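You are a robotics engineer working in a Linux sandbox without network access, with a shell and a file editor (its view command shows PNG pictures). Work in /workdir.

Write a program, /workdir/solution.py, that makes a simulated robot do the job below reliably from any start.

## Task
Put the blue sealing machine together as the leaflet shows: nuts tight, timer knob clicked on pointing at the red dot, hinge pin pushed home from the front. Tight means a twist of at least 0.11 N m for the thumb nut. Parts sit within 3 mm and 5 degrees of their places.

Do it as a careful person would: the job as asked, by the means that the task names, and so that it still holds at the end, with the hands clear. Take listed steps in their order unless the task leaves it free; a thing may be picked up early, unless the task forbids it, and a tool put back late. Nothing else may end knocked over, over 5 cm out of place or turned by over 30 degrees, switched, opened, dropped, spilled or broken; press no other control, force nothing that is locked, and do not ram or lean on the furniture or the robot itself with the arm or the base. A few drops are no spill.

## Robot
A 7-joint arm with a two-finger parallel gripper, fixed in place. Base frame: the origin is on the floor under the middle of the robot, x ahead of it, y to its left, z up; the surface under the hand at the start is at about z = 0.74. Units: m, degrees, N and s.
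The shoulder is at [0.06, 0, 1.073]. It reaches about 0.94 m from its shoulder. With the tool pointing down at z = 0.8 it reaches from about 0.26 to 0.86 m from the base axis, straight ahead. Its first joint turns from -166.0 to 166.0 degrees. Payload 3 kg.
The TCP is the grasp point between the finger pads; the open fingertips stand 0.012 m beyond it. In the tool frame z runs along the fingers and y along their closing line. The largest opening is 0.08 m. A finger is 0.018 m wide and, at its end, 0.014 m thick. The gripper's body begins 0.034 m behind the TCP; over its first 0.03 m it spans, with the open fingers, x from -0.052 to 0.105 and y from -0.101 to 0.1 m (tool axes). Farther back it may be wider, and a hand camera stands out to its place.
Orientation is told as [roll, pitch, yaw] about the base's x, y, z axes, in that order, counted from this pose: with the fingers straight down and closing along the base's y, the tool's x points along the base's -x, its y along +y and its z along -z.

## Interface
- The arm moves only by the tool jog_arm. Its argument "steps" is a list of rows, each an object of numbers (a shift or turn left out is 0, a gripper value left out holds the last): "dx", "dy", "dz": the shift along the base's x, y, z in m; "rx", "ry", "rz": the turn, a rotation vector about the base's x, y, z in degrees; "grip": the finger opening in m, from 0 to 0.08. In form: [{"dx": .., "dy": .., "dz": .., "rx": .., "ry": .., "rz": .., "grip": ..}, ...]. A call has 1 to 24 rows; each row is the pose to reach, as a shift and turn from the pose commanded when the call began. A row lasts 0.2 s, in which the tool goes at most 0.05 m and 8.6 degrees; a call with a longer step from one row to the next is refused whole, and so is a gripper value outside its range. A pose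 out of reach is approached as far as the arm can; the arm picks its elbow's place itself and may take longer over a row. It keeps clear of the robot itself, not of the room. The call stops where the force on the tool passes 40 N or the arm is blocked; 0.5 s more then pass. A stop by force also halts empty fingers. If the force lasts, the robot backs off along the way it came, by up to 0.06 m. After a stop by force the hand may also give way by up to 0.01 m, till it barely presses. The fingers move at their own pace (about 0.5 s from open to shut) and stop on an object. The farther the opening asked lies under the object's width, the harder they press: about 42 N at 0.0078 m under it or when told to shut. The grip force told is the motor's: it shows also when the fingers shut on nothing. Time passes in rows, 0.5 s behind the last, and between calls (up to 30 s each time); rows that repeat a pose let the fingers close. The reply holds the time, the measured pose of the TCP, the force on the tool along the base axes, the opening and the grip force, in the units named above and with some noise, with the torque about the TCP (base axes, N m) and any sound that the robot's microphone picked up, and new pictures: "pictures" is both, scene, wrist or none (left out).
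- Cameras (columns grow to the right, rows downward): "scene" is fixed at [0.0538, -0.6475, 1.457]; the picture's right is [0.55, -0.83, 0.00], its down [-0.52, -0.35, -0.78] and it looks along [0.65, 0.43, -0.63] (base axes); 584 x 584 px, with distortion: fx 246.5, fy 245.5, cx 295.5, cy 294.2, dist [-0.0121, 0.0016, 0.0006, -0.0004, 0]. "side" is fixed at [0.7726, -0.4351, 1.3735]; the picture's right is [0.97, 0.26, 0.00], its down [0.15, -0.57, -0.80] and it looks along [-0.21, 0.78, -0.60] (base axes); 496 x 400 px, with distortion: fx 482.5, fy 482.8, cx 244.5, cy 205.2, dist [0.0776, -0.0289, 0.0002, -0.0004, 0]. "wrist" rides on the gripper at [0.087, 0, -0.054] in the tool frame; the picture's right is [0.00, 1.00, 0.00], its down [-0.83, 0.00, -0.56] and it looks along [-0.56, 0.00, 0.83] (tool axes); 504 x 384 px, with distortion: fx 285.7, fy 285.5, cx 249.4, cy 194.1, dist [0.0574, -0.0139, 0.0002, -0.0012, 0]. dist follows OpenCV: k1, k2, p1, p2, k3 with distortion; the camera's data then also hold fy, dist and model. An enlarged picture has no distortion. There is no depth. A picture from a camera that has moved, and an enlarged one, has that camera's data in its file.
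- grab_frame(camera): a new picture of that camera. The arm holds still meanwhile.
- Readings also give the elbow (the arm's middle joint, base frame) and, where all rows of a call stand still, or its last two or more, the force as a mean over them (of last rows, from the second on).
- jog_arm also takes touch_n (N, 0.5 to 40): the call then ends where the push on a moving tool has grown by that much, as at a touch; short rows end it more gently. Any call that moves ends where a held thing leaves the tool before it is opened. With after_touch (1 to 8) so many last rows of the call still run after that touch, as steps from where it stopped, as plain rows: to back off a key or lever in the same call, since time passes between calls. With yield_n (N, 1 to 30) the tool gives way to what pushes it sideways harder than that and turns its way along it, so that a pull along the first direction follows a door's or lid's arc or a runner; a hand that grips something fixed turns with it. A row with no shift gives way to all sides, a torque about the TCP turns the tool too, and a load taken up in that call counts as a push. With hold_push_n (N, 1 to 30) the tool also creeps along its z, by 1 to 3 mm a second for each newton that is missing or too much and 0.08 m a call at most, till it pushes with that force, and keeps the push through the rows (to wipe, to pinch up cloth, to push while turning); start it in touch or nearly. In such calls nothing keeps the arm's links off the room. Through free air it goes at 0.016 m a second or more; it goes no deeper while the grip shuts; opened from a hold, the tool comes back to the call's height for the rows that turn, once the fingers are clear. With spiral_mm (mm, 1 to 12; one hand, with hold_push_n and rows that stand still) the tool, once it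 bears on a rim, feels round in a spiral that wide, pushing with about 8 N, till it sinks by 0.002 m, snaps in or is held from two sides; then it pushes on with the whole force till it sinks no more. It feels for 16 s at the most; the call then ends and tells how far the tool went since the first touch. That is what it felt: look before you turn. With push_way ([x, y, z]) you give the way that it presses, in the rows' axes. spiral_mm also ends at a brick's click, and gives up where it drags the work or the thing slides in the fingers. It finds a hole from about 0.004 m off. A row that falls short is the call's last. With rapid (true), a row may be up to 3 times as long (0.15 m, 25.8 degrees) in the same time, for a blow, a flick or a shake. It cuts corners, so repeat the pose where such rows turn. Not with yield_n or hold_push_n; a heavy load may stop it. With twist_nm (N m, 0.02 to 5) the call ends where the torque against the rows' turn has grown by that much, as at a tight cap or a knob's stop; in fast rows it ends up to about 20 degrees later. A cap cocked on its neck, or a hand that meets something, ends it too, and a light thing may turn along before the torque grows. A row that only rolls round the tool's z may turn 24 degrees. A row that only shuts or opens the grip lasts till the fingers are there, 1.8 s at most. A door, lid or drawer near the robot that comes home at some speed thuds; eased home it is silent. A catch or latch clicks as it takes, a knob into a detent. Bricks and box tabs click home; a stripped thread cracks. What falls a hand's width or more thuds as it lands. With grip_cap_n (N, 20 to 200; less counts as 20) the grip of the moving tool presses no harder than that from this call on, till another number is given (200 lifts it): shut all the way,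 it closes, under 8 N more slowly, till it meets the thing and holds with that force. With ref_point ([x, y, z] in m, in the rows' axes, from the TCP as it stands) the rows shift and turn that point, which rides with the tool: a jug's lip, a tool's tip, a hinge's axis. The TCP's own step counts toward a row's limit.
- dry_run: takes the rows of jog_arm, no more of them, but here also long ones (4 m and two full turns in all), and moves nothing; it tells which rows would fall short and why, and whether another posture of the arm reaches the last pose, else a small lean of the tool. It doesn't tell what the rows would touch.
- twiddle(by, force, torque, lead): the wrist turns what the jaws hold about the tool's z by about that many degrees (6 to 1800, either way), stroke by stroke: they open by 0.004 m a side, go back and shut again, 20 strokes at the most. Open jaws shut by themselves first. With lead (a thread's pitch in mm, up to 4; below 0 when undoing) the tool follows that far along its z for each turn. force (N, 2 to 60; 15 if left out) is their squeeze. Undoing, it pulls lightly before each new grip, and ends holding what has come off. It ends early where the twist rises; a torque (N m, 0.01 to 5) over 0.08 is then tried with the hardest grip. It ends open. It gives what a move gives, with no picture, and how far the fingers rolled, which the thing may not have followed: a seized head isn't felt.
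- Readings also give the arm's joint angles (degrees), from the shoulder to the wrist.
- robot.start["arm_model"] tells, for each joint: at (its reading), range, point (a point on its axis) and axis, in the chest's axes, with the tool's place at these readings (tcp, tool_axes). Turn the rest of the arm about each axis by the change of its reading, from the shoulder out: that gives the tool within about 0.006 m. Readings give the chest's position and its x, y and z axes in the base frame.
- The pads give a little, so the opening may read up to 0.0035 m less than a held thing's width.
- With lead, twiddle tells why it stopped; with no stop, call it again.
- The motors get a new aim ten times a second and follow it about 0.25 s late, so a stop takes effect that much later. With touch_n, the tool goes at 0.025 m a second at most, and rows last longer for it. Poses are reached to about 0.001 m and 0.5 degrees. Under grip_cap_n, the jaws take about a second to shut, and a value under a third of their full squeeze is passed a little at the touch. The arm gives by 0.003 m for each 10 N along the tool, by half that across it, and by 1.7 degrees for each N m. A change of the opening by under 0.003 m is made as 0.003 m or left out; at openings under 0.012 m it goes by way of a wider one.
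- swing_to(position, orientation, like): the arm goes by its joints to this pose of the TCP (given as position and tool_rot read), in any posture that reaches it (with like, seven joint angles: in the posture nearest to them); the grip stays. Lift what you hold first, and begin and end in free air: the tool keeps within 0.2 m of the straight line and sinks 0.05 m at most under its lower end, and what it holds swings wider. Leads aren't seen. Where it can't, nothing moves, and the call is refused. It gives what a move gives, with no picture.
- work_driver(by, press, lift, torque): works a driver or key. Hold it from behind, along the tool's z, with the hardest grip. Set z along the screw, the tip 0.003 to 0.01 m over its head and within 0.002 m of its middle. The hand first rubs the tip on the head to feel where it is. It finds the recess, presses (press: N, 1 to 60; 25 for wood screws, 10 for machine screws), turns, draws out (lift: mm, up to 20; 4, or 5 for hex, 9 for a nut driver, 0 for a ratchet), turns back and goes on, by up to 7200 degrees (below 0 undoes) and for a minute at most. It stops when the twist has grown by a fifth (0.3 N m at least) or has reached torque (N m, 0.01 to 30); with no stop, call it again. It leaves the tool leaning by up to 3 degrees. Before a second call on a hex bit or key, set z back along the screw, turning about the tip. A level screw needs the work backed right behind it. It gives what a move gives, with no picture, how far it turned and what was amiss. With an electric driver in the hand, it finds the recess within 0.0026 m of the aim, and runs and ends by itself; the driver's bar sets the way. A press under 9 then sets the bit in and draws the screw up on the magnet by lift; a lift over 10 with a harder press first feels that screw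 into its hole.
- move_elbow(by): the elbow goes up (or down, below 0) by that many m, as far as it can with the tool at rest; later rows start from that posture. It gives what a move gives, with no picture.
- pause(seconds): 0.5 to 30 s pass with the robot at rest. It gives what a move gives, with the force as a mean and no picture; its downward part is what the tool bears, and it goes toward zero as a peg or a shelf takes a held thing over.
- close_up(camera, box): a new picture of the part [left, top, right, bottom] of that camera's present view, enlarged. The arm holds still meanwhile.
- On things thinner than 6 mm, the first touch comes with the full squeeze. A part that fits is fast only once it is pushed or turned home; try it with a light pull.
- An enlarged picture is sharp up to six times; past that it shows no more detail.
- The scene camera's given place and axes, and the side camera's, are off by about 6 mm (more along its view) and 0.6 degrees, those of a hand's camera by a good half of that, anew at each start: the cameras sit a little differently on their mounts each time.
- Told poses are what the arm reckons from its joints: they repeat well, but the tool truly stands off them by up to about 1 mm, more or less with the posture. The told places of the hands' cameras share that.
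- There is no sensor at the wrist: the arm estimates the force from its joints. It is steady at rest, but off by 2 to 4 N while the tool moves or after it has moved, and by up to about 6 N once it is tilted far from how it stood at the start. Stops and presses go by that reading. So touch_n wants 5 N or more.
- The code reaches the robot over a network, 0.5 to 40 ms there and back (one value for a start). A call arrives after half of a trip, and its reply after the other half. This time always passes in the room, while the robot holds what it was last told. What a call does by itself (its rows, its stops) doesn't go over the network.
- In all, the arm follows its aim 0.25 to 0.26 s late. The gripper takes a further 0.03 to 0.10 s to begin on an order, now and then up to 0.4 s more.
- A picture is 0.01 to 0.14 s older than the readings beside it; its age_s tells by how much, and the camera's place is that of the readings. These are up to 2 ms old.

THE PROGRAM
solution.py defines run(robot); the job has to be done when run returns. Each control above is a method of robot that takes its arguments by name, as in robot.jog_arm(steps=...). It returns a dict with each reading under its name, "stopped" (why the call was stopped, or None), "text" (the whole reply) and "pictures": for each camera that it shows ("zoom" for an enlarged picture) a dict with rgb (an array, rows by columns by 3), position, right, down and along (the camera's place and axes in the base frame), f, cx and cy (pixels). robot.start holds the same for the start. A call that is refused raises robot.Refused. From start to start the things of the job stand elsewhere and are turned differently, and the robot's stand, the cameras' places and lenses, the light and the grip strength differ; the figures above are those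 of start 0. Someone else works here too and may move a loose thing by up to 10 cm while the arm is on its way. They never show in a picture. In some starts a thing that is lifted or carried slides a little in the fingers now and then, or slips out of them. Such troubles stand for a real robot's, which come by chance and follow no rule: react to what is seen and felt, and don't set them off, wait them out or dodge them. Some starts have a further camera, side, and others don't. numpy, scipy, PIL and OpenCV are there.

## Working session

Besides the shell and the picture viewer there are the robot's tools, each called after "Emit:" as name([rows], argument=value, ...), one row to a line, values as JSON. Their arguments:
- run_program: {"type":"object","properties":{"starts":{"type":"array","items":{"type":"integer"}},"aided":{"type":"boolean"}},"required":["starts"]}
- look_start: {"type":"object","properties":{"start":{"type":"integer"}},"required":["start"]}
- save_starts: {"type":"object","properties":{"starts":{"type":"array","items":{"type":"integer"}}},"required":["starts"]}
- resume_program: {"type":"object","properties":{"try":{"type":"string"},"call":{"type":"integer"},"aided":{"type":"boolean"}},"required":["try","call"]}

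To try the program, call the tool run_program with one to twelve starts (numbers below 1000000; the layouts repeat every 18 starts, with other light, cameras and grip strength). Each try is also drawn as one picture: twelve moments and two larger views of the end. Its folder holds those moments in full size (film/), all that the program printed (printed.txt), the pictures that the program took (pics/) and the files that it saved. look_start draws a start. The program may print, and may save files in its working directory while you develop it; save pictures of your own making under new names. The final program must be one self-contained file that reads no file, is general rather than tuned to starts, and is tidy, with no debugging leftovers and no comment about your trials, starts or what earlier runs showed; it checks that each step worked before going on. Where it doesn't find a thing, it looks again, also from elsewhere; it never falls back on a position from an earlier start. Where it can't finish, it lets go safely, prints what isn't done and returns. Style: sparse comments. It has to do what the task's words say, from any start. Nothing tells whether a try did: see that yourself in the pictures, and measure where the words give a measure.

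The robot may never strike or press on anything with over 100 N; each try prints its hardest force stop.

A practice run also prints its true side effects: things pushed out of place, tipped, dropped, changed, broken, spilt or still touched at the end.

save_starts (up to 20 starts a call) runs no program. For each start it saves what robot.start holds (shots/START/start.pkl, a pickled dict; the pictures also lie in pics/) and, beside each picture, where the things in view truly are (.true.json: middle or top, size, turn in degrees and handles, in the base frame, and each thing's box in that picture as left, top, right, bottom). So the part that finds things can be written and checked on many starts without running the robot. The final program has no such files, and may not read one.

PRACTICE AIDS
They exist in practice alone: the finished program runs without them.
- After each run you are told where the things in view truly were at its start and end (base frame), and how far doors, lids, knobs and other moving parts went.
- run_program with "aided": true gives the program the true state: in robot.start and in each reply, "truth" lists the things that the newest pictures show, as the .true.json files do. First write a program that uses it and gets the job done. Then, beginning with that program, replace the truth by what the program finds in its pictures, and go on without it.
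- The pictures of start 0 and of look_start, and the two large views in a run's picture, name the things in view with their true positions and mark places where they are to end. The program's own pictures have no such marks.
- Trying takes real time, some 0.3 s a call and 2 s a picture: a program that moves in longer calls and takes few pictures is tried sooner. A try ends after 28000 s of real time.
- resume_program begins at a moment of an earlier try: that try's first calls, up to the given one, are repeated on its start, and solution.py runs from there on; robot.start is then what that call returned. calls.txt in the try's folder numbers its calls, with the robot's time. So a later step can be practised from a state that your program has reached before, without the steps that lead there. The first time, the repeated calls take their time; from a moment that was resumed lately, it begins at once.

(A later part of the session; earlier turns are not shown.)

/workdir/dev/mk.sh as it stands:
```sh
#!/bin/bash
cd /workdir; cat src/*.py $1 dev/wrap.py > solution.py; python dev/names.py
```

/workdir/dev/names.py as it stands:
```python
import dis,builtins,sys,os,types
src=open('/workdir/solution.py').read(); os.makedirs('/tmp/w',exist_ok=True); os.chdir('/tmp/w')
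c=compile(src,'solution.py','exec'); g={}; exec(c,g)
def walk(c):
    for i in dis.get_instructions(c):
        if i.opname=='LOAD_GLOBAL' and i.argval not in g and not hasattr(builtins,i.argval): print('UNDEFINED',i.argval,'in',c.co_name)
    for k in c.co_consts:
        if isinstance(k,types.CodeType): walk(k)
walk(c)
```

View /workdir/pics/m.png

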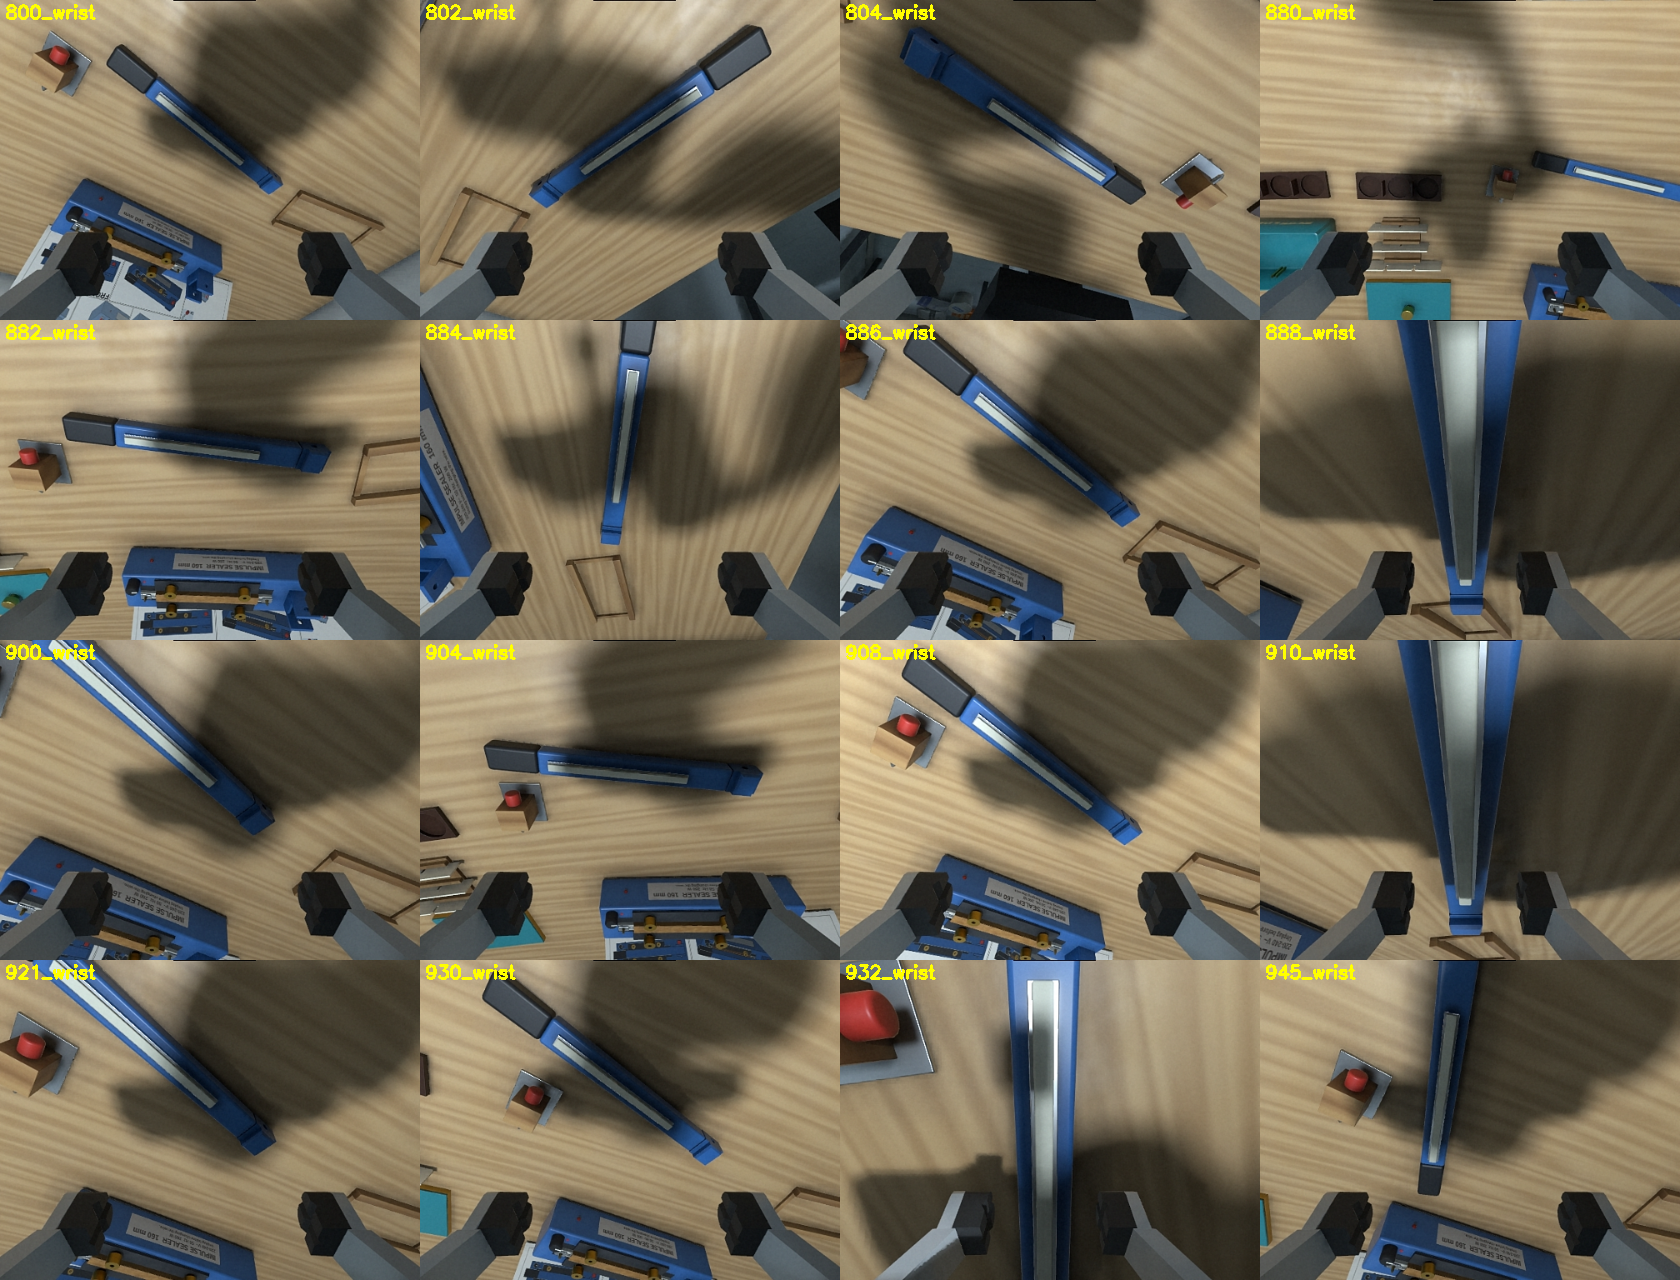

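```bash
cd /workdir; cat src/d_find.py; grep -n "def refit" -A14 src/f_bench.py; grep -n "def squared" -B1 -A12 src/*.py; grep -n "def roll_of" -A6 src/a_geom.py
```

```text
# ---------------------------------------------------------------- finding things

def hues(rgb):
    level = np.log(cv2.GaussianBlur(np.asarray(rgb, np.float32), (0, 0), 0.6) + 4)
    return np.dstack([level[..., 0] - level[..., 1], level[..., 1] - level[..., 2], level[..., 1]])


def wood_of(views):
    """The table's colour, against which all others are judged."""
    pixels = np.vstack([hues(view.rgb).reshape(-1, 3)[::7] for view in views])
    wood = pixels[(pixels[:, 0] > 0.08) & (pixels[:, 1] > 0.18)]
    wood = wood if len(wood) else pixels
    return np.r_[np.median(wood[:, :2], axis=0), np.percentile(wood[:, 2], 75)]


def ramp(value, low, high):
    return np.clip((value - low) / (high - low), 0, 1)


def colour_maps(rgb, wood, blot):
    """Black is whatever is much darker than all round it and less than `blot` pixels wide."""
    warm, yellow, light = np.moveaxis(hues(rgb) - np.float32(wood), 2, 0)
    around = cv2.morphologyEx(light, cv2.MORPH_CLOSE, np.ones((blot, blot)))
    grey = ramp(warm + yellow, -0.18, -0.34) * ramp(warm + yellow, -1.05, -0.85) * ramp(warm, 0.2, 0.05)
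    blue = ramp(warm + yellow, -0.85, -1.05) * ramp(yellow, -0.45, -0.55)
    dull = ramp(np.maximum(warm, yellow), 0.2, 0.08) * (1 - blue)
    return {
        "blue": blue,
        "grey": grey,
        "pale": grey * ramp(light, -1.1, -0.7),
        "dark": grey * ramp(light, -0.2, -0.55),
        "black": ramp(around - light, 0.3, 0.65) * ramp(light, -0.45, -0.75) * dull,
        "tan": ramp(cv2.blur(warm + yellow, (3, 3)), 0.06, 0.17) * ramp(yellow, 0.6, 0.4),
        "brass": ramp(yellow, 0.2, 0.4) * ramp(warm, -0.3, -0.2) * ramp(yellow - warm, 0.15, 0.3),
        "red": ramp(warm - yellow, 0.3, 0.5) * ramp(warm, 0.2, 0.4),
    }


def pick_pixels(image, pixels, *layer):
    height, width = image.shape[-2:]
    rows, columns = (pixels[..., 1] + 0.5).clip(0, height - 1), (pixels[..., 0] + 0.5).clip(0, width - 1)
    return image[(*layer, rows.astype(int), columns.astype(int))]


def tint(view, colour, points):
    """How well the picture shows a colour at these points: 0.5 where it can't tell."""
    pixels = view.project(points)
    value = pick_pixels(view.colours[colour.lstrip("-")], pixels)
    known = view.inside(pixels, 1) & pick_pixels(view.clear, pixels)
    return np.where(known, 1 - value if colour[0] == "-" else value, 0.5)


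def colour_merit(view, kind, T, others=()):
    merit, eye = 1.0, view.pose[:3, 3]
    for colour, local in kind.probes:
        points = apply(T, local)
        seen = view.shows(points, others, -1)
        if kind is HOLDER:
            seen &= ~kind.shape.hides(T, eye, points, -1)
        elif colour[0] == "-":
            seen &= ~kind.shape.hides(T, eye, points + 60 * unit(points - eye), 1)
        merit *= tint(view, colour, points[seen]).mean() if seen.any() else 0.8 if colour[0] == "-" else 0.25
    return merit


def spot(view, kind, lie, around, radius, others, count):
    """Poses near a point, resting as `lie`, whose colours agree best with the picture."""
    colour, anchor, extent = kind.seed
    anchor = apply(lie, anchor)
    grid = np.mgrid[-radius:radius:kind.grain[0], -radius:radius:kind.grain[0]].reshape(2, -1).T
    grid = grid[np.hypot(*grid.T) <= radius] + around[:2]
    seeds = np.c_[grid, np.full(len(grid), anchor[2])]
    seeds = seeds[tint(view, colour, seeds) > 0.5]
    if extent:
        seeds = seeds[tint(view, colour, seeds[:, None] + ring(extent, 0, 12)).mean(1) < 0.62]
    seeds = seeds[view.shows(seeds, others, -2)]
    yaws = np.arange(0, 360 if 5 < tilt_of(lie) < 175 else kind.fold or 1, kind.grain[1])
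    turns = Rotation.from_euler("z", yaws[:, None], degrees=True).as_matrix()
    at, turn = (index.ravel() for index in np.indices((len(seeds), len(yaws))))
    merit = np.ones(len(at))
    for colour, local in kind.probes:
        offsets = (apply(lie, local) - anchor) @ turns.transpose(0, 2, 1)
        merit *= np.concatenate([tint(view, colour, seeds[a, None] + offsets[t]).mean(1)
                                 for a, t in zip(*(np.array_split(i, len(at) // 20000 + 1) for i in (at, turn)))])
        keep = np.argsort(-merit, kind="stable")[:max(3000, len(merit) // 6)]
        keep = keep[merit[keep] > 0.08]
        at, turn, merit = at[keep], turn[keep], merit[keep]
    found = []
    while len(at) and len(found) < count * (3 if len(yaws) > 1 and not kind.fold else 1):
        found.append(pose(*seeds[at[0]], yaws[turn[0]]) @ pose(*-anchor) @ lie)
        apart = np.abs(wrap((yaws[turn] - yaws[turn[0]]) * 360 / (kind.fold or 360)))
        keep = (np.linalg.norm(seeds[at] - seeds[at[0]], axis=1) > 10 + kind.size / 20) | (apart > 30)
        at, turn = at[keep], turn[keep]
    return found


def scan(views, shape, place, sigma, others=()):
    """The parameters of place(), within a few sigma, that lay most of a shape's edges on the pictures'."""
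    best, sights = np.zeros((1, len(sigma))), []
    for view in views:
        local, pixels, normals, scale = view.edges_of(shape, place(best[0]), others)
        if len(local) >= 8:
            J = np.stack([view.project(apply(place(0.1 * e), local)) - pixels for e in np.eye(len(sigma))]) / 0.1
            facing = np.round(np.arctan2(normals[:, 1], normals[:, 0]) * 8 / np.pi).astype(int) % 8
            sights.append((view, pixels, J, facing, 0.2 * max(sigma[:2]) * np.median(scale)))
    random = np.random.default_rng(0)
    for spread in (1.0, 0.5, 0.25, 0.1) if sights else ():
        tries = best[:, None] + random.normal(size=(len(best), 3000 // len(best), len(sigma))) * sigma * spread
        tries, merit = np.vstack([best, *tries]), 0
        for view, pixels, J, facing, blur in sights:
            maps = np.stack([cv2.GaussianBlur(layer, (0, 0), max(0.6, spread * blur)) for layer in view.edges])
            merit += pick_pixels(maps, pixels + np.tensordot(tries, J, 1), facing).sum(1)
        best = tries[np.argsort(-merit * (1 - 0.006 * ((tries / sigma) ** 2).sum(1)))[:24]]
    return best[0]


def locate(views, kind, T, sigma, others=(), pivot=None):
    """Fits a pose near T; sigma bounds its shifts and turns about the pivot.

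    Returns the pose and the share of the edges in view that were found.
    """
    pivot = pose(*apply(T, kind.middle), yaw_of(T)) if pivot is None else pivot
    held, sigma = inv(pivot) @ T, np.asarray(sigma, float)

    def place(x):
        return pivot @ nudge(x) @ held

    apart = views[:1] + [view for view in views[1:2] if gap(view.told, views[0].told)[0] > 10]
    start = scan(views if kind.size < 80 else apart, kind.shape, place, sigma, others)
    x, share, count = adjust(lambda x: [(view, kind.shape, place(x), others) for view in views],
                             sigma, (1.5, 0.8, 0.5), start)
    shown = [sum(len(view.edges_of(kind.shape, P, others)[0]) for view in views) for P in (T, place(x))]
    share *= min(1.0, 1.3 * shown[1] / max(shown[0], 1))
    T = place(x)
    T, likeness = pointed(views, T) if kind is KNOB else (T, bored(views, T, pose(z=15)) if kind is NUT else 1.0)
    return T, share * likeness * min(1.0, count / 25)


def sharpest(views, face, radius):
    """The view that best shows a round face, if any does."""
    views = [view for view in views if view.shows(apply(face, ring(radius, 0)), margin=-1).all()
             and unit(apply(inv(face), view.pose[:3, 3]))[2] > 0.25]
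    return max(views, key=lambda view: view.focal[0] / gap(view.pose, face)[0], default=None)


def bored(views, T, *tops):
    """How well a dark bore shows where it should."""
    for face in [T @ top for top in tops] + [T @ pose(roll=180)]:
        view = sharpest(views, face, 4)
        if view:
            inner, outer = (view.read(view.tone, view.project(apply(face, ring(r, 0, 16)))).mean(1) for r in (1.9, 4.3))
            return 0.55 + 0.45 * ramp(np.mean(outer > inner + 0.06), 0.6, 0.95)
    return 0.8


def pointed(views, T):
    """The knob's pose, turned to match the bright bar on its top, and how well that bar shows."""
    view = sharpest(views, T @ pose(z=17), 8)
    if not view:
        return T, 0.95 * bored(views, T)
    xs, ys = np.linspace(-6.4, -1.6, 13), np.linspace(-3, 3, 61)
    patch = np.array([[(x, y, 17.2) for y in ys] for x in xs])

    def light(yaw):
        return np.exp(view.read(view.tone, view.project(apply(T @ pose(yaw=yaw), patch)))).mean(2)

    yaw = max(range(0, 360, 5), key=lambda yaw: np.sort(light(yaw)[:, 20:41].mean(1))[:9].mean())
    for _ in range(3):
        shown = light(yaw)
        dark, bright = np.percentile(shown, (25, 90))
        bar = ramp(shown, (2 * dark + bright) / 3, bright + 1) + 1e-6
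        yaw += np.degrees(np.arctan(np.polyfit(xs, bar @ ys / bar.sum(1), 1)[0]))
    return T @ pose(yaw=yaw), 0.4 + 0.6 * ramp(shown.max(1).min() / dark, 1.15, 1.5)


def detect(view, kind, lies, around, radius, others=(), count=5):
    """Things of a kind that rest near a point in one of these ways, the likeliest first."""
    things = []
    for lie in lies:
        for T in spot(view, kind, lie, around, radius, others, count):
            turn = 0.8 * kind.grain[1] if kind.fold or tilt_of(lie) % 180 else 0.01
            doubt = view.camera.doubt
            sigma = [doubt + kind.size / 60, doubt + kind.size / 150, doubt, doubt / 12, doubt / 12, turn]
            T, share = locate([view], kind, T, sigma, others)
            in_view = view.shows(apply(T, kind.shape.points), others).mean()
            things.append(Thing(kind, T, share * np.sqrt(colour_merit(view, kind, T, others) * min(1, in_view + 0.3))))
    return distinct(things)


def squared(kind, T):
    """The most nearly upright of the poses that look the same."""
    rolls = [-roll_of(T)] if kind is PIN else [0, 180] if kind in (BAR, PLATE) else [0]
    return min((kind.rolled(T, roll) for roll in rolls), key=tilt_of)


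def distinct(things):
    kept = []
    for thing in sorted(things, key=lambda t: -t.merit):
        if all(np.linalg.norm(thing.middle - other.middle) > 14 + thing.kind.size / 12 for other in kept):
            kept.append(thing)
    return kept
145:    def refit(self, views, thing, sigma):
146-        others = self.bodies(thing)
147-        thing.pose, share = locate(views, thing.kind, thing.pose, sigma, others)
148-        thing.merit = share * np.sqrt(np.mean([colour_merit(view, thing.kind, thing.pose, others) for view in views]))
149-
150-    def blue_bearing(self):
151-        view = View(self.arm.robot.start["pictures"]["scene"], Camera())
152-        points = np.c_[self.cells.reshape(-1, 2), np.full(self.bare.size, self.table + 40)]
153-        points = points[(np.abs(np.hypot(*points[:, :2].T) - 650) < 300) & (points[:, 0] > 0)]
154-        points = points[tint(view, "blue", points) > 0.8]
155-        return float(np.median([self.arm.bearing(p) for p in points])) if len(points) > 30 else 0.0
156-
157-    def find_base(self):
158-        first = self.blue_bearing()
159-        for turn in (0, -15, 15, -35, 35, -55, 55):
src/d_find.py-191-
src/d_find.py:192:def squared(kind, T):
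src/d_find.py-193-    """The most nearly upright of the poses that look the same."""
src/d_find.py-194-    rolls = [-roll_of(T)] if kind is PIN else [0, 180] if kind in (BAR, PLATE) else [0]
src/d_find.py-195-    return min((kind.rolled(T, roll) for roll in rolls), key=tilt_of)
src/d_find.py-196-
src/d_find.py-197-
src/d_find.py-198-def distinct(things):
src/d_find.py-199-    kept = []
src/d_find.py-200-    for thing in sorted(things, key=lambda t: -t.merit):
src/d_find.py-201-        if all(np.linalg.norm(thing.middle - other.middle) > 14 + thing.kind.size / 12 for other in kept):
src/d_find.py-202-            kept.append(thing)
src/d_find.py-203-    return kept
88:def roll_of(T):
89-    return heading([T[2, 2], T[2, 1]])
90-
91-
92-def raised(T, height):
93-    return pose(z=height) @ T
94-
```

```bash
cd /workdir; cat src/c_view.py; sed -n '/^class Shape/,$p' src/a_geom.py
```

```text
# ---------------------------------------------------------------- pictures and edge fitting

class Camera:
    """What is learnt about a camera: the correction to its told pose, and how it shows the table."""

    def __init__(self):
        self.mount, self.doubt, self.wood = np.zeros(6), 6.0, None


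class View:
    def __init__(self, picture, camera, to_hand=None, opening=None):
        self.rgb = np.asarray(picture["rgb"])
        self.height, self.width = self.rgb.shape[:2]
        self.focal = np.array([picture["f"], picture.get("fy") or picture["f"]], float)
        self.centre = np.array([picture["cx"], picture["cy"]], float) - 0.5
        self.dist = np.zeros(5) if picture.get("dist") is None else np.array(picture["dist"], float)
        self.told = np.eye(4)
        axes = np.column_stack([picture["right"], picture["down"], picture["along"]])
        self.told[:3, :3] = Rotation.from_matrix(axes).as_matrix()
        self.told[:3, 3] = np.array(picture["position"]) * 1000
        self.camera, self.hand = camera, None if to_hand is None else self.told @ to_hand
        self.fingers = [] if to_hand is None else [(finger_shape(opening), self.hand)]
        self.tone = np.log(cv2.GaussianBlur(self.rgb.astype(np.float32), (0, 0), 0.7) + 20)

    @property
    def pose(self):
        return self.told @ nudge(self.camera.mount)

    @cached_property
    def colours(self):
        wood = wood_of([self]) if self.camera.wood is None else self.camera.wood
        return colour_maps(self.rgb, wood, int(36 * self.focal[0] / max(self.told[2, 3] - TABLE - 20, 60)) | 1)

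    @cached_property
    def clear(self):
        """Which pixels the fingers leave free."""
        rows, columns = np.mgrid[2:self.height:4, 2:self.width:4]
        rays = (np.c_[columns.ravel(), rows.ravel()] - self.centre) / self.focal
        points = apply(self.pose, 200 * np.c_[rays, np.ones(len(rays))])
        free = np.ones(len(points), np.uint8)
        for shape, T in self.fingers:
            free[shape.hides(T, self.pose[:3, 3], points, 2.0)] = 0
        return cv2.resize(free.reshape(rows.shape), (self.width, self.height), interpolation=cv2.INTER_NEAREST) > 0

    @cached_property
    def edges(self):
        """Thin edge strength for eight directions of the edge's normal."""
        dx, dy = (cv2.Sobel(self.tone, cv2.CV_32F, k, 1 - k, scale=1 / 8) for k in (1, 0))
        slopes = np.stack([np.linalg.norm(float(np.cos(t)) * dx + float(np.sin(t)) * dy, axis=2)
                           for t in np.arange(8) * np.pi / 8])
        slopes = np.maximum(slopes - np.roll(slopes, 4, axis=0), 0)
        return np.stack([(s / (cv2.dilate(s, np.ones((3, 3))) + 0.02)) ** 2 for s in slopes])

    def project(self, points):
        local = apply(inv(self.pose), points)
        depth = np.maximum(local[..., 2], 1.0)
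        x, y = (local[..., 0] / depth).clip(-2, 2), (local[..., 1] / depth).clip(-2, 2)
        k1, k2, p1, p2, k3 = self.dist
        r2 = np.minimum(x * x + y * y, 3.0)
        gain = 1 + r2 * (k1 + r2 * (k2 + r2 * k3))
        u = x * gain + 2 * p1 * x * y + p2 * (r2 + 2 * x * x)
        v = y * gain + p1 * (r2 + 2 * y * y) + 2 * p2 * x * y
        return np.stack([u, v], -1) * self.focal + self.centre

    def inside(self, pixels, border=3):
        return ((pixels >= border) & (pixels <= [self.width - 1 - border, self.height - 1 - border])).all(-1)

    def read(self, image, pixels):
        pixels = np.asarray(pixels, np.float32)
        grid = pixels.reshape(len(pixels), -1, 2)
        values = cv2.remap(image, grid, None, cv2.INTER_LINEAR, borderMode=cv2.BORDER_REPLICATE)
        return values.reshape(pixels.shape[:-1] + image.shape[2:])

    def shows(self, points, others=(), margin=1.0):
        eye = self.pose[:3, 3]
        seen = self.inside(self.project(points))
        for shape, T in self.fingers + list(others):
            seen[seen] = ~shape.hides(T, eye, points[seen], margin)
        return seen

    def edges_of(self, shape, T, others=()):
        """Visible samples in the shape's frame, with their pixels, normals and pixels per mm."""
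        eye = self.pose[:3, 3]
        sight = shape.points - apply(inv(T), eye)
        aside = np.cross(shape.tangents, unit(sight))
        local = shape.points + unit(aside) * shape.radii[:, None]
        points = apply(T, local)
        seen = self.shows(points, others) & (np.linalg.norm(aside, axis=1) > 0.2)
        seen[seen] = ~shape.hides(T, eye, points[seen], -0.12)
        pixels = self.project(points[seen])
        along = unit(self.project(apply(T, local[seen] + 0.1 * shape.tangents[seen])) - pixels)
        scale = self.focal[0] / np.linalg.norm(sight[seen], axis=1)
        return local[seen], pixels, along[:, ::-1] * [1, -1], scale

    def match(self, shape, T, reach, others=()):
        """For each visible sample, the likeliest picture edge within `reach` mm."""
        local, pixels, normals, scale = self.edges_of(shape, T, others)
        if not len(local):
            return local, pixels, normals, scale, scale
        span = np.clip(reach * scale, 2.0, 40.0)
        steps = np.arange(-np.ceil(span.max()) - 1.5, np.ceil(span.max()) + 2, 0.5)
        line = pixels[:, None] + steps[:, None] * normals[:, None]
        aside = normals[:, None, ::-1] * [1, -1]
        profile = sum(self.read(self.tone, line + k * aside) for k in (-1.3, 0, 1.3)) / 3
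        light = np.exp(profile)
        slope = np.linalg.norm(light[:, 2:] - light[:, :-2], axis=2)
        contrast = np.linalg.norm(profile[:, 3:-1] - profile[:, 1:-3], axis=2)
        left, mid, right = slope[:, :-2], slope[:, 1:-1], slope[:, 2:]
        offsets = steps[2:-2] + 0.25 * (right - left) / np.maximum(2 * mid - left - right, 1e-6)
        peak = (mid > left) & (mid >= right) & (np.abs(steps[2:-2]) <= span[:, None])
        merit = peak * contrast / (contrast + 0.15) * np.exp(-(steps[2:-2] / span[:, None]) ** 2)
        best = np.arange(len(local)), merit.argmax(1)
        weight = peak[best] * np.clip((contrast[best] - 0.025) / 0.06, 0, 1)
        return local, pixels + (offsets[best] * peak[best])[:, None] * normals, normals, scale, weight


def adjust(sights, sigma, reaches, start=None):
    """Robust least squares over edge matches.

    sights(x) lists (view, shape, pose, others) for parameters x; sigma is the prior on each parameter.
    Returns x, the share of visible samples that lie on an edge (for the worse of the first two
    parameters) and their number.
    """
    sigma = np.asarray(sigma, float)
    x = np.zeros(len(sigma)) if start is None else start

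    def misses(x):
        return np.concatenate([((view.project(apply(T, m[0])) - m[1]) * m[2]).sum(1)
                               for (view, _, T, _), m in zip(sights(x), matches)])

    for reach in reaches:
        matches = [view.match(shape, T, reach, others) for view, shape, T, others in sights(x)]
        scale, weight = (np.concatenate([m[k] for m in matches]) for k in (3, 4))
        if len(weight) < 8:
            return x, 0.0, 0
        origin, base = x.copy(), misses(x)
        J = np.column_stack([(misses(x + 0.01 * e) - base) / 0.01 for e in np.eye(len(x))])
        for shrink in (1.0, 0.7, 0.5, 0.35, 0.25):
            miss = base + J @ (x - origin)
            w = weight / (1 + (miss / np.maximum(0.5, 0.6 * shrink * reach * scale)) ** 2) ** 2 / 4
            x = x - np.linalg.solve(J.T * w @ J + np.diag(sigma ** -2), J.T * w @ miss + x / sigma ** 2)
    good = (np.abs(misses(x)) < np.maximum(0.9, 0.35 * scale)) & (weight > 0.3)
    bearing = (J[:, :2] / scale[:, None]) ** 2 + 0.02
    return x, float((good @ bearing / bearing.sum(0)).min()), int(good.sum())
class Shape:
    """Edge samples to look for, and convex solids that hide them."""

    def __init__(self, step=2.5):
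        self.step = step
        self.points, self.tangents, self.radii = np.zeros((0, 3)), np.zeros((0, 3)), np.zeros(0)
        self.solids = []

    def _add(self, points, tangents, radii):
        self.points = np.vstack([self.points, points])
        self.tangents = np.vstack([self.tangents, unit(np.broadcast_to(tangents, points.shape))])
        self.radii = np.r_[self.radii, np.broadcast_to(radii, len(points))]

    def line(self, a, b, radius=0.0, step=None):
        """A sharp edge or, with a radius, both outlines of a rod or rounded edge."""
        a, b = np.array(a, float), np.array(b, float)
        n = max(2, int(np.linalg.norm(b - a) / (step or self.step) + 0.437))
        points = a + np.outer((np.arange(n) + 0.5) / n, b - a)
        for r in (radius, -radius) if radius else (0.0,):
            self._add(points, b - a, r)
        return self

    def outline(self, x0, x1, y0, y1, z, radius=0.0):
        r = radius
        corners = [(x0 + r, y0 + r), (x1 - r, y0 + r), (x1 - r, y1 - r), (x0 + r, y1 - r)]
        for a, b in zip(corners, corners[1:] + corners[:1]):
            length = np.abs(np.subtract(a, b)).max()
            self.line((*a, z - r), (*b, z - r), r, np.clip(length / 12, 1.0, self.step))
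        return self

    def circle(self, centre, radius, axis=2, n=20, rounding=0.0):
        u, v = np.eye(3)[(axis + 1) % 3], np.eye(3)[(axis + 2) % 3]
        t = np.arange(n)[:, None] * 2 * np.pi / n
        self._add(centre + radius * (np.cos(t) * u + np.sin(t) * v), np.cos(t) * v - np.sin(t) * u, rounding)
        return self

    def block(self, x0, x1, y0, y1, z0, z1, radius=0.0):
        low = np.array([x0, min(y0, y1), z0]) + radius
        high = np.array([x1, max(y0, y1), z1]) - radius
        normals = np.vstack([np.eye(3), -np.eye(3)])
        if radius:
            t = np.arange(16) * np.pi / 8
            fan = np.c_[np.cos(t), np.sin(t), 0 * t]
            normals = np.vstack([np.roll(fan, k, axis=1) for k in range(3)])
        self.solids.append((normals, np.maximum(normals * low, normals * high).sum(1) + radius))
        return self

    def box(self, x0, x1, y0, y1, z0, z1, posts=False):
        self.block(x0, x1, y0, y1, z0, z1).outline(x0, x1, y0, y1, z1)
        for x in (x0, x1) if posts else ():
            self.line((x, y0, z0), (x, y0, z1)).line((x, y1, z0), (x, y1, z1))
        return self

    def rod(self, start, length, radius, axis=2, step=1.2):
        w, u, v = (np.eye(3)[(axis + k) % 3] for k in range(3))
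        t = np.arange(16)[:, None] * np.pi / 8
        normals = np.vstack([np.cos(t) * u + np.sin(t) * v, w, -w])
        self.solids.append((normals, normals @ start + np.r_[np.full(16, radius * 0.98), length, 0]))
        return self.line(start, start + w * length, radius, step)

    def button(self, x0, x1, radius, rounding):
        """The outline of a cylinder along x with rounded rims."""
        x0, x1, core = x0 + rounding, x1 - rounding, radius - rounding
        for x, side in product((x0, x1), (-1, 1)):
            self.circle((x, 0, 0), core, 0, 72, side * rounding)
        a, b = np.radians(np.mgrid[0:181:15, 0:360:15]).reshape(2, -1)
        normals = np.c_[np.cos(a), np.sin(a) * np.cos(b), np.sin(a) * np.sin(b)]
        self.solids.append((normals, core * np.sin(a) + np.maximum(x0 * np.cos(a), x1 * np.cos(a)) + rounding))
        return self.line((x0, 0, 0), (x1, 0, 0), radius, 0.8)

    def hides(self, T, eye, points, margin):
        back = inv(T)
        eye, points = apply(back, eye), apply(back, points)
        hidden = np.zeros(len(points), bool)
        for normals, offsets in self.solids:
            room = offsets + margin - normals @ eye
            rate = (points - eye) @ normals.T
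            t = room / np.where(np.abs(rate) < 1e-9, 1e-9, rate)
            enter = np.where(rate <= -1e-9, t, 0).max(1).clip(0, None)
            leave = np.where(rate > -1e-9, t, 1).min(1).clip(None, 1)
            hidden |= enter < leave
        return hidden


def finger_edges(opening):
    shape = Shape(0.7)
    for side in (-1, 1):
        inner, pad, back = (side * (opening / 2 + y) for y in (1, 9.5, 14.2))
        shape.line((-9.4, inner, -8.26), (-9.4, pad + side, -8.26)).line((-9.4, pad, -8), (-9.4, pad, 5))
        shape.line((-9.4, back, -8), (-9.4, back + 0.2 * side, 5))
    return shape


def skin(x0, x1, y0, y1, z0, z1, step, margin):
    """Points on a box, each with the room that it needs."""
    axes = [np.linspace(a, b, int(abs(b - a) / step) + 2) for a, b in ((x0, x1), (y0, y1))]
    return np.array([(x, y, z, margin) for x in axes[0] for y in axes[1] for z in (z0, z1)])


@lru_cache
def hand_skin(opening):
    boxes = [skin(-22, 22, -102, 102, 34, 65, 12, 4), skin(-31, 31, -104, 104, 65, 100, 30, 4),
             skin(22, 52, -25, 25, 40, 100, 14, 4), skin(-116, -75, -14, 14, 46, 88, 14, 4),
             skin(-55, 55, -90, 55, 105, 260, 40, 4)]
    for side in (-1, 1):
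        inner = side * opening / 2
        boxes += [skin(-9.6, 9.6, inner, inner + 14.3 * side, -TIP, 9, 3.5, 0.2),
                  skin(-11, 11, inner + 8 * side, inner + 26 * side, 11, 37, 7, 1)]
    return np.vstack(boxes)


def finger_shape(opening):
    shape = Shape()
    for side in (-1, 1):
        inner = side * opening / 2
        shape.block(-9.5, 9.5, inner, inner + side * 14, -12, 9)
        shape.block(-11, 11, inner + side * 8, inner + side * 21, 6, 20)
        shape.block(-12, 12, inner + side * 10, inner + side * 30, 18, 50)
    return shape
```

```bash
cd /workdir; cp solution.py dev/final_046.py; dev/mk.sh; tail -5 solution.py
```

```text
_run = run
def run(robot):
    try: _run(_Robot(robot))
    except Exception: note(traceback.format_exc()); print(traceback.format_exc()[-600:])
    note('end', time.time() - _T0, time.process_time())
```

Emit:
run_program(starts=[206])

```text
start 206: the program ran to its end; ended at 983 s after 781 calls; force stops 0; side effects: none; picture: runs/047_start206/film.png
truly, at the start (base frame, m): sealer base middle [0.799, 0.281, 0.788], turned -97.0 degrees; insulating bar middle [0.609, 0.618, 0.754], turned 4.0 degrees; heating wire middle [0.615, 0.527, 0.753], turned 4.0 degrees; wire cover middle [0.612, 0.572, 0.756], turned 4.0 degrees; clamp plate middle [0.606, 0.661, 0.753], turned 4.0 degrees; clamp plate middle [0.618, 0.487, 0.753], turned 4.0 degrees; pressing arm middle [0.637, 0.286, 0.755], turned -70.0 degrees; hinge pin middle [0.564, 0.074, 0.767], turned -101.0 degrees; thumb nut middle [0.665, 0.098, 0.747], turned 92.0 degrees; thumb nut middle [0.682, -0.025, 0.747], turned 137.0 degrees; thumb nut middle [0.723, 0.076, 0.747], turned 102.0 degrees; thumb nut middle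 [0.626, 0.106, 0.747], turned 103.0 degrees; timer knob middle [0.822, 0.041, 0.748], turned -9.0 degrees
truly, at the end (base frame, m): sealer base middle [0.796, 0.281, 0.788], turned -98.0 degrees; insulating bar middle [0.793, 0.262, 0.8], turned 82.0 degrees; heating wire middle [0.793, 0.261, 0.804], turned 82.0 degrees; wire cover middle [0.793, 0.262, 0.802], turned 82.0 degrees; clamp plate middle [0.769, 0.264, 0.801], turned 83.0 degrees; clamp plate middle [0.818, 0.257, 0.801], turned 82.0 degrees; pressing arm middle [0.795, 0.269, 0.822], turned -98.0 degrees; hinge pin middle [0.808, 0.405, 0.825], turned -98.0 degrees; thumb nut middle [0.776, 0.319, 0.81], turned 55.0 degrees; thumb nut middle [0.826, 0.312, 0.81], turned 133.0 degrees; thumb nut middle [0.761, 0.21, 0.81], turned 77.0 degrees; thumb nut middle [0.812, 0.203, 0.81], turned 62.0 degrees; timer knob middle [0.75, 0.155, 0.807], turned -98.0 degrees; sealer leaflet middle [0.974, 0.319, 0.873], turned -90.0 degrees; parts rest middle [0.612, 0.573, 0.746], turned -86.0 degrees; pin block middle [0.564, 0.073, 0.761], turned -101.0 degrees
```

```bash
cd /workdir; grep -n "STEP 2 " runs/047_start206/log.txt | head; awk '/STEP 2 /{f=1} f' runs/047_start206/log.txt | grep '^\[' | grep -v '\]    ' | cut -c1-220 | head -50; echo; grep -l "study pressing" runs/*/log.txt; grep -h "study pressing" runs/0[34]*/log.txt | cut -c1-200 | tail -50
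```

```text
284:[717 t907] STEP 2 pressing arm
[717 t907] STEP 2 pressing arm
[719 t914] confirm pressing arm <589.0 413.2 760.7|r0.0 p-0.1 y-69.9> 0.89 <588.9 413.3 760.4|r-0.0 p-0.0 y-69.9> 0.82
[725 t921] take pressing arm hold <163.0 0.0 5.6|r0.0 p0.0 y180.0> 0 err <0.4 0.1 0.2|r0.0 p-0.1 y0.0> 27.70 42.10 slack 157.32
[736 t929] lined <-0.5 0.4 -0.3|r-0.2 p0.0 y-0.2> slack 36.62
[740 t933] lay 0 0.20 <0.4 0.4 0.3|r-0.1 p0.1 y-0.2> [-0.9  2.9  0.2] None
[744 t936] INSPECT pressing arm <-0.1 -0.0 0.1|r-0.0 p-0.1 y-0.1> 0.81
[744 t936] STEP 1 hinge pin
[747 t943] confirm pin block <547.5 75.0 768.1|r0.0 p-0.2 y-11.2> 0.82 <547.7 74.9 767.6|r0.0 p-0.0 y-11.1> 0.82
[753 t950] take pin block hold <-12.0 0.0 4.5|r0.0 p-12.0 y0.0> 0 err <-0.1 0.3 -0.4|r-0.1 p0.0 y-0.1> 14.60 42.30 slack 344.85
[754 t952] drawn [0.8 1.5 1.4]
[767 t962] lined <-0.0 -0.6 -0.2|r-0.3 p0.2 y0.1> slack 50.29
[769 t967] pin in 0 <-16.9 0.1 -0.2|r-0.3 p0.2 y0.1> [-0.3  2.1  1.7]
[773 t975] touch <767.2 410.5 833.2|r0.0 p-11.4 y-8.4> [-1.4  2.1  0.3]
[774 t976] touch <766.9 409.9 831.9|r0.0 p-11.4 y-8.4> [-1.5  0.4  2.1]
[775 t977] pushed <-24.7 0.4 3.5|r-0.0 p-11.4 y-0.1> [-2.1  0.2  2.2] True
[779 t980] INSPECT hinge pin <0.5 0.0 -0.4|r0.0 p-0.0 y0.3> 0.97
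[781 t983] end 2501.15 103.49

runs/016_start5/log.txt
runs/019_start51/log.txt
runs/021_start44/log.txt
runs/021_start45/log.txt
runs/021_start47/log.txt
runs/021_start48/log.txt
runs/021_start49/log.txt
runs/023_start54/log.txt
runs/028_start54/log.txt
runs/033_start72/log.txt
runs/033_start75/log.txt
runs/033_start87/log.txt
runs/044_start102/log.txt
runs/044_start109/log.txt
runs/044_start111/log.txt
runs/045_start114/log.txt
runs/045_start117/log.txt
runs/045_start120/log.txt
runs/045_start129/log.txt
[687 t879] study pressing arm <437.7 503.8 760.1|r-1.7 p-0.2 y-86.0> [0.77, 0.77, 0.25, 0.7, 0.41, 0.18, 0.64]
[712 t921] study pressing arm <469.7 357.6 759.9|r0.3 p-0.2 y-13.7> [0.86, 0.86, 0.65, 0.57, 0.61, 0.51, 0.76]
[680 t857] study pressing arm <585.3 327.5 759.8|r-0.6 p-0.1 y-158.6> [0.67, 0.66, 0.28, 0.36, 0.4, 0.27, 0.72]
[772 t1003] study pressing arm <615.8 261.3 759.5|r-0.1 p-0.1 y-149.8> [0.77, 0.76, 0.48, 0.62, 0.63, 0.51, 0.73]
[702 t855] study pressing arm <661.3 199.7 760.2|r-1.0 p-0.2 y-130.7> [0.84, 0.85, 0.34, 0.66, 0.54, 0.26, 0.78]
[702 t884] study pressing arm <407.0 406.5 759.5|r-0.5 p-0.2 y-11.5> [0.83, 0.83, 0.63, 0.61, 0.52, 0.52, 0.73]
[723 t1023] study pressing arm <558.5 188.9 759.9|r-0.4 p-0.1 y-80.0> [0.86, 0.86, 0.54, 0.46, 0.62, 0.5, 0.76]
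[762 t1031] study pressing arm <589.2 187.6 759.4|r-0.3 p-0.1 y-88.3> [0.87, 0.87, 0.51, 0.55, 0.55, 0.47, 0.72]
[34 t85] study pressing arm <614.3 261.3 761.1|r0.1 p0.0 y-149.8> [0.72, 0.72, 0.35, 0.5, 0.58, 0.42, 0.69]
[692 t902] study pressing arm <832.3 341.1 760.4|r0.6 p0.1 y-108.4> [0.53, 0.53, 0.21, 0.61, 0.43, 0.19, 0.47]
[704 t928] study pressing arm <830.7 339.2 762.1|r-0.7 p0.6 y-108.1> [0.53, 0.54, 0.31, 0.46, 0.55, 0.26, 0.46]
```

```bash
cd /workdir; cat dev/wrap.py; ls dev; cat src/e_arm.py
```

```text
# ======== dev wrapper
import time, pickle, traceback, os
np.set_printoptions(precision=2, suppress=True, linewidth=200)
_LOG = open('log.txt', 'w'); _N = [0, 0.0]; _FITS = []; _T0 = time.time(); _TRUTH = {}; _SKIP = [0]
def _fmt(a):
    if isinstance(a, np.ndarray) and a.shape == (4, 4):
        return '<%.1f %.1f %.1f|r%.1f p%.1f y%.1f>' % (*a[:3, 3], *Rotation.from_matrix(a[:3, :3]).as_euler('xyz', degrees=True))
    return '%.2f' % a if isinstance(a, (float, np.floating)) else str(a)
def note(*a):
    print(f'[{_N[0]} t{_N[1]:.0f}]', *map(_fmt, a), file=_LOG, flush=True)
class _Robot:
    def __init__(s, r): s._r = r; s.start = r.start; s.Refused = r.Refused; s._f = open('replies.txt', 'w'); s._p = open('replies.pkl', 'wb'); pickle.dump(r.start, s._p)
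    def __getattr__(s, n):
        def call(**k):
            _N[0] += 1; r = getattr(s._r, n)(**k); _N[1] = r.get('t', _N[1])
            pickle.dump((n, k, {**r, 'pictures': {c: {a: b for a, b in p.items() if a != 'rgb'} for c, p in r.get('pictures', {}).items()}}), s._p); s._p.flush()
            if n not in ('close_up', 'grab_frame'):
                print(_N[0], n, {a: b for a, b in k.items() if a != 'steps'}, len(k.get('steps', [])), ' | '.join(l for l in r['text'].split('\n') if not l.startswith(('chest', 'elbow'))), file=s._f, flush=True)
            return r
        return call
def shot(name, views, items):
    ims = []
    for v in views:
        im = (255 * (v.rgb[:, :, ::-1] / 255.) ** 0.7).astype(np.uint8).copy()
        for it in items:
            for p in v.edges_of(*it)[1]: im[int(round(p[1])), int(round(p[0]))] = (0, 255, 0); im[int(round(p[1])), int(round(p[0])) + 1] = (0, 255, 0)
        cv2.putText(im, f'{_N[0]} {name}', (4, 14), 0, .5, (255, 255, 255)); ims.append(cv2.resize(im, (504, 384)))
    cv2.imwrite(f'v{_N[0]:04d}_{name.split()[0]}.jpg', np.hstack(ims), [1, 88])
_locate = locate
def locate(views, kind, T, sigma, others=(), pivot=None):
    import sys
    R, share = _locate(views, kind, T, sigma, others, pivot)
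    who = sys._getframe(1).f_code.co_name
    if who not in ('detect', '<listcomp>', 'calibrate'):
        note('  ', who, kind.name.split()[-1], R, 'moved', inv(T) @ R, share)
        shot(f'{kind.name.split()[-1]} {share:.2f}', views, [(kind.shape, R, others)])
    return R, share
class _P(pickle.Pickler):
    def persistent_id(s, o):
        if isinstance(o, Kind): return 'K' + o.name
        if isinstance(o, _Robot): return 'R'
        if isinstance(o, type) and globals().get(o.__name__) is o and o.__name__ in ('Job', 'Arm', 'Thing', 'Camera'): return 'C' + o.__name__
def checkpoint(job):
    import gzip
    steps = job.steps; job.steps = len(steps) + _SKIP[0]
    with gzip.open(f'ck{_N[0]:04d}.gz', 'wb') as f: _P(f).dump(job)
    job.steps = steps
def restore(data, robot):
    import gzip, io
    class U(pickle.Unpickler):
        def persistent_load(s, i):
            return robot if i == 'R' else globals()[i[1:]] if i[0] == 'C' else next(k for k in globals().values() if isinstance(k, Kind) and k.name == i[1:])
    old = U(io.BytesIO(gzip.decompress(data))).load()
    init = Arm.__init__; Arm.__init__ = lambda s, r: None; job = Job(robot); Arm.__init__ = init
    steps = job.steps[-old.steps:]; job.__dict__.update(old.__dict__); job.steps = steps
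    return job
_run = run
def run(robot):
    try: _run(_Robot(robot))
    except Exception: note(traceback.format_exc()); print(traceback.format_exc()[-600:])
    note('end', time.time() - _T0, time.process_time())
colstat.py
drop.py
drop1.py
exp1.py
exp2.py
feas.py
final.py
final_046.py
fitbase.py
fitfing.py
fitparts.py
handm.py
hist.py
layouts.pkl
leaf.py
leafc.py
lg.sh
lib.py
lib0.py
lim.py
mk.sh
mont.py
names.py
replay.py
res.sh
resm.sh
shapefit.py
show.py
showlog.py
sub.py
testfind.py
tl.py
tr.py
tri.py
wrap.py
zoomreg.py


# ---------------------------------------------------------------- the arm

class Trouble(Exception):
    """A step did not go as planned; the caller looks again and retries."""


class Bump(Trouble):
    """The arm ran into something."""


class Missing(Trouble):
    """A part can't be found anywhere."""


class Arm:
    """Moves the hand frame: origin between the pads, z up the fingers, camera on the -x side."""

    LENS = (-86.6, 0.0, 54.2)

    def __init__(self, robot):
        self.robot = robot
        self.camera, self.pads = Camera(), np.zeros(3)
        self.heard, self.bias = "", np.zeros(3)
        self.take(robot.start)
        lens = View(robot.start["pictures"]["wrist"], self.camera).told
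        self.bias = lens[:3, 3] - apply(self.told, self.LENS)
        self.take(robot.start)
        self.from_lens = inv(lens) @ self.told
        self.resync()
        model = robot.start["arm_model"]
        joints = np.array(model["point"]) * 1000
        self.shoulder = joints[1] + np.array(robot.start["chest position"]) * 1000
        self.stretch = np.linalg.norm(joints[3] - joints[1]) + np.linalg.norm(joints[4] - joints[3])
        to_wrist = joints[4] - np.array(model["tcp"]) * 1000
        self.wrist_up = abs(to_wrist @ model["axis"][6])
        self.wrist_aside = np.linalg.norm(np.cross(to_wrist, model["axis"][6]))

    def take(self, reply):
        roll, pitch, yaw = reply["tool_rot"]
        self.told = pose(*np.array(reply["position"]) * 1000 + self.bias, yaw, pitch, roll)
        self.opening = reply["grip_width"] * 1000
        self.force = np.array(reply["wrist_force"], float)
        self.heard += reply["text"] + "\n"
        self.reply = reply
        return reply

    def snapped(self):
        return bool(re.search(r"heard:.*(snap|click)", self.heard))

    def resync(self):
        self.aim, self.averaged = self.told.copy(), 0

    @property
    def hand(self):
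        return self.told @ pose(*self.pads)

    @property
    def goal(self):
        return self.aim @ pose(*self.pads)

    def bearing(self, point):
        return heading(point[:2] - self.shoulder[:2])

    def twist(self, T):
        """The hand's yaw from its bearing, unwrapped over the range of the last joint."""
        return wrap(yaw_of(T) - self.bearing(T[:3, 3]) - 45) + 45

    def slack(self, T):
        """How much farther the arm could stretch at this pose."""
        back = apply(inv(T), self.shoulder) - [0, 0, self.wrist_up]
        return self.stretch - np.hypot(np.hypot(*back[:2]) - self.wrist_aside, back[2])

    def between(self, A, B, speed, rate=6.0):
        bearings = self.bearing(A[:3, 3]), self.bearing(B[:3, 3])
        yaw = self.twist(B) - self.twist(A) + wrap(bearings[1] - bearings[0])
        leans = [turn_between(pose(yaw=yaw_of(T)), T) for T in (A, B)]
        turn = np.hypot(yaw, np.linalg.norm(leans[1] - leans[0]))
        rows = max(1, int(np.ceil(max(gap(A, B)[0] / (0.2 * speed), turn / rate))))
        path = []
        for s in np.arange(1, rows + 1) / rows:
            s -= 0.04 * np.sin(2 * np.pi * s)
            T = nudge([0, 0, 0, *(leans[0] + s * (leans[1] - leans[0]))]) @ pose(yaw=yaw_of(A) + s * yaw)
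            T[:3, 3] = A[:3, 3] + s * (B[:3, 3] - A[:3, 3])
            path.append(T @ pose(*-self.pads))
        return path

    def path(self, targets, speed, rate=6.0):
        return [T for A, B in zip([self.goal, *targets], targets) for T in self.between(A, B, speed, rate)]

    def row(self, T):
        values = np.r_[(T[:3, 3] - self.aim[:3, 3]) / 1000, turn_between(self.aim, T)]
        return dict(zip(("dx", "dy", "dz", "rx", "ry", "rz"), map(float, values)))

    def jog(self, rows, **options):
        try:
            return self.take(self.robot.jog_arm(steps=rows, **options))["stopped"]
        except self.robot.Refused as refusal:
            raise Trouble(str(refusal)) from refusal

    def move(self, *targets, speed=150.0, grip=None, touch=None, free=True, dwell=0, spin=False):
        """Goes through the targets at `speed` mm/s, setting the grip past the first of several.

        True if a touch of `touch` N ended the move.
        """
        path = self.path(targets, speed, 20.1 if spin else 6.0)
        path += path[-1:] * dwell
        grip_from = len(self.path(targets[:1], speed)) if len(targets) > 1 else 0
        options = {"touch_n": touch} if touch else {"rapid": True} if spin else {}
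        while path:
            leg, path = path[:24], path[24:]
            rows = [self.row(T) for T in leg]
            if grip is not None and 0 <= grip_from < len(rows):
                rows[grip_from]["grip"] = min(grip / 1000, 0.08)
            grip_from -= len(rows)
            stopped = self.jog(rows, **options)
            if stopped and touch and "as was asked" in stopped:
                places = np.array([T[:3, 3] for T in [self.aim] + leg])
                line = np.linspace(places[:-1], places[1:], 30).reshape(-1, 3)
                nearest = np.linalg.norm(line - self.told[:3, 3], axis=1).argmin()
                self.aim = leg[nearest % len(leg)].copy()
                self.aim[:3, 3] = line[nearest]
                self.averaged = min(self.averaged, 3)
                return True
            if stopped:
                self.resync()
                raise (Bump if re.search("limit|blocked", stopped) else Trouble)(stopped)
            self.aim = leg[-1]
        if free:
            # The commanded pose is never told: keep the record of it on the mean of the readings.
            self.averaged = 1 if gap(self.aim, self.told)[0] > 2.5 else min(self.averaged + 1, 8)
            shift = (self.told[:3, 3] - self.aim[:3, 3]) / self.averaged
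            self.aim = displaced(self.aim, [*shift, *turn_between(self.aim, self.told) / self.averaged])
        return False

    def settle(self, target):
        """Goes to a nearby pose and trims what friction leaves of the error."""
        self.move(target, speed=25, dwell=1)
        for _ in range(2):
            error = target[:3, 3] - self.hand[:3, 3]
            if np.linalg.norm(error) > 0.45:
                self.move(pose(*0.7 * error) @ self.goal, free=False, dwell=1)

    def feel_down(self):
        """Bears lightly on a rim and circles until the held part sinks in."""
        self.jog([{"dz": 0.0}] * 3, hold_push_n=6, spiral_mm=3, push_way=[0, 0, -1])
        note('feel',self.reply['stopped'],self.force)
        self.resync()

    def sweep(self, poses, shut, opening):
        self.grip(shut)
        self.move(*poses, spin=True, free=False)
        self.grip(opening)

    def grip(self, opening):
        """Sets the opening, easing upward if the fingertips catch on what is under them."""
        for _ in range(3):
            stopped = self.jog([{"grip": float(np.clip(opening / 1000, 0, 0.08))}])
            if stopped:
                self.resync()
            if not stopped or "limit" not in stopped:
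                return
            self.move(raised(self.goal, 0.3), free=False)

    def look(self):
        picture = self.robot.grab_frame(camera="wrist")["pictures"]["wrist"]
        return View(picture, self.camera, self.from_lens @ pose(*self.pads), self.opening)

    def zoom(self, view, point, size):
        """An enlarged picture, `size` mm wide, round a point of the present view."""
        frame = np.array([view.width, view.height])
        half = view.focal[0] * size / 2 / max(apply(inv(view.pose), point)[2], 20)
        half = np.clip(half / view.width, 1 / 12, 0.45) * frame
        middle = np.clip(view.project(point), half, frame - half)
        box = [int(round(v)) for v in np.r_[middle - half, middle + half]]
        picture = self.robot.close_up(camera="wrist", box=box)["pictures"]["zoom"]
        return View(picture, self.camera, self.from_lens @ pose(*self.pads), self.opening)
```

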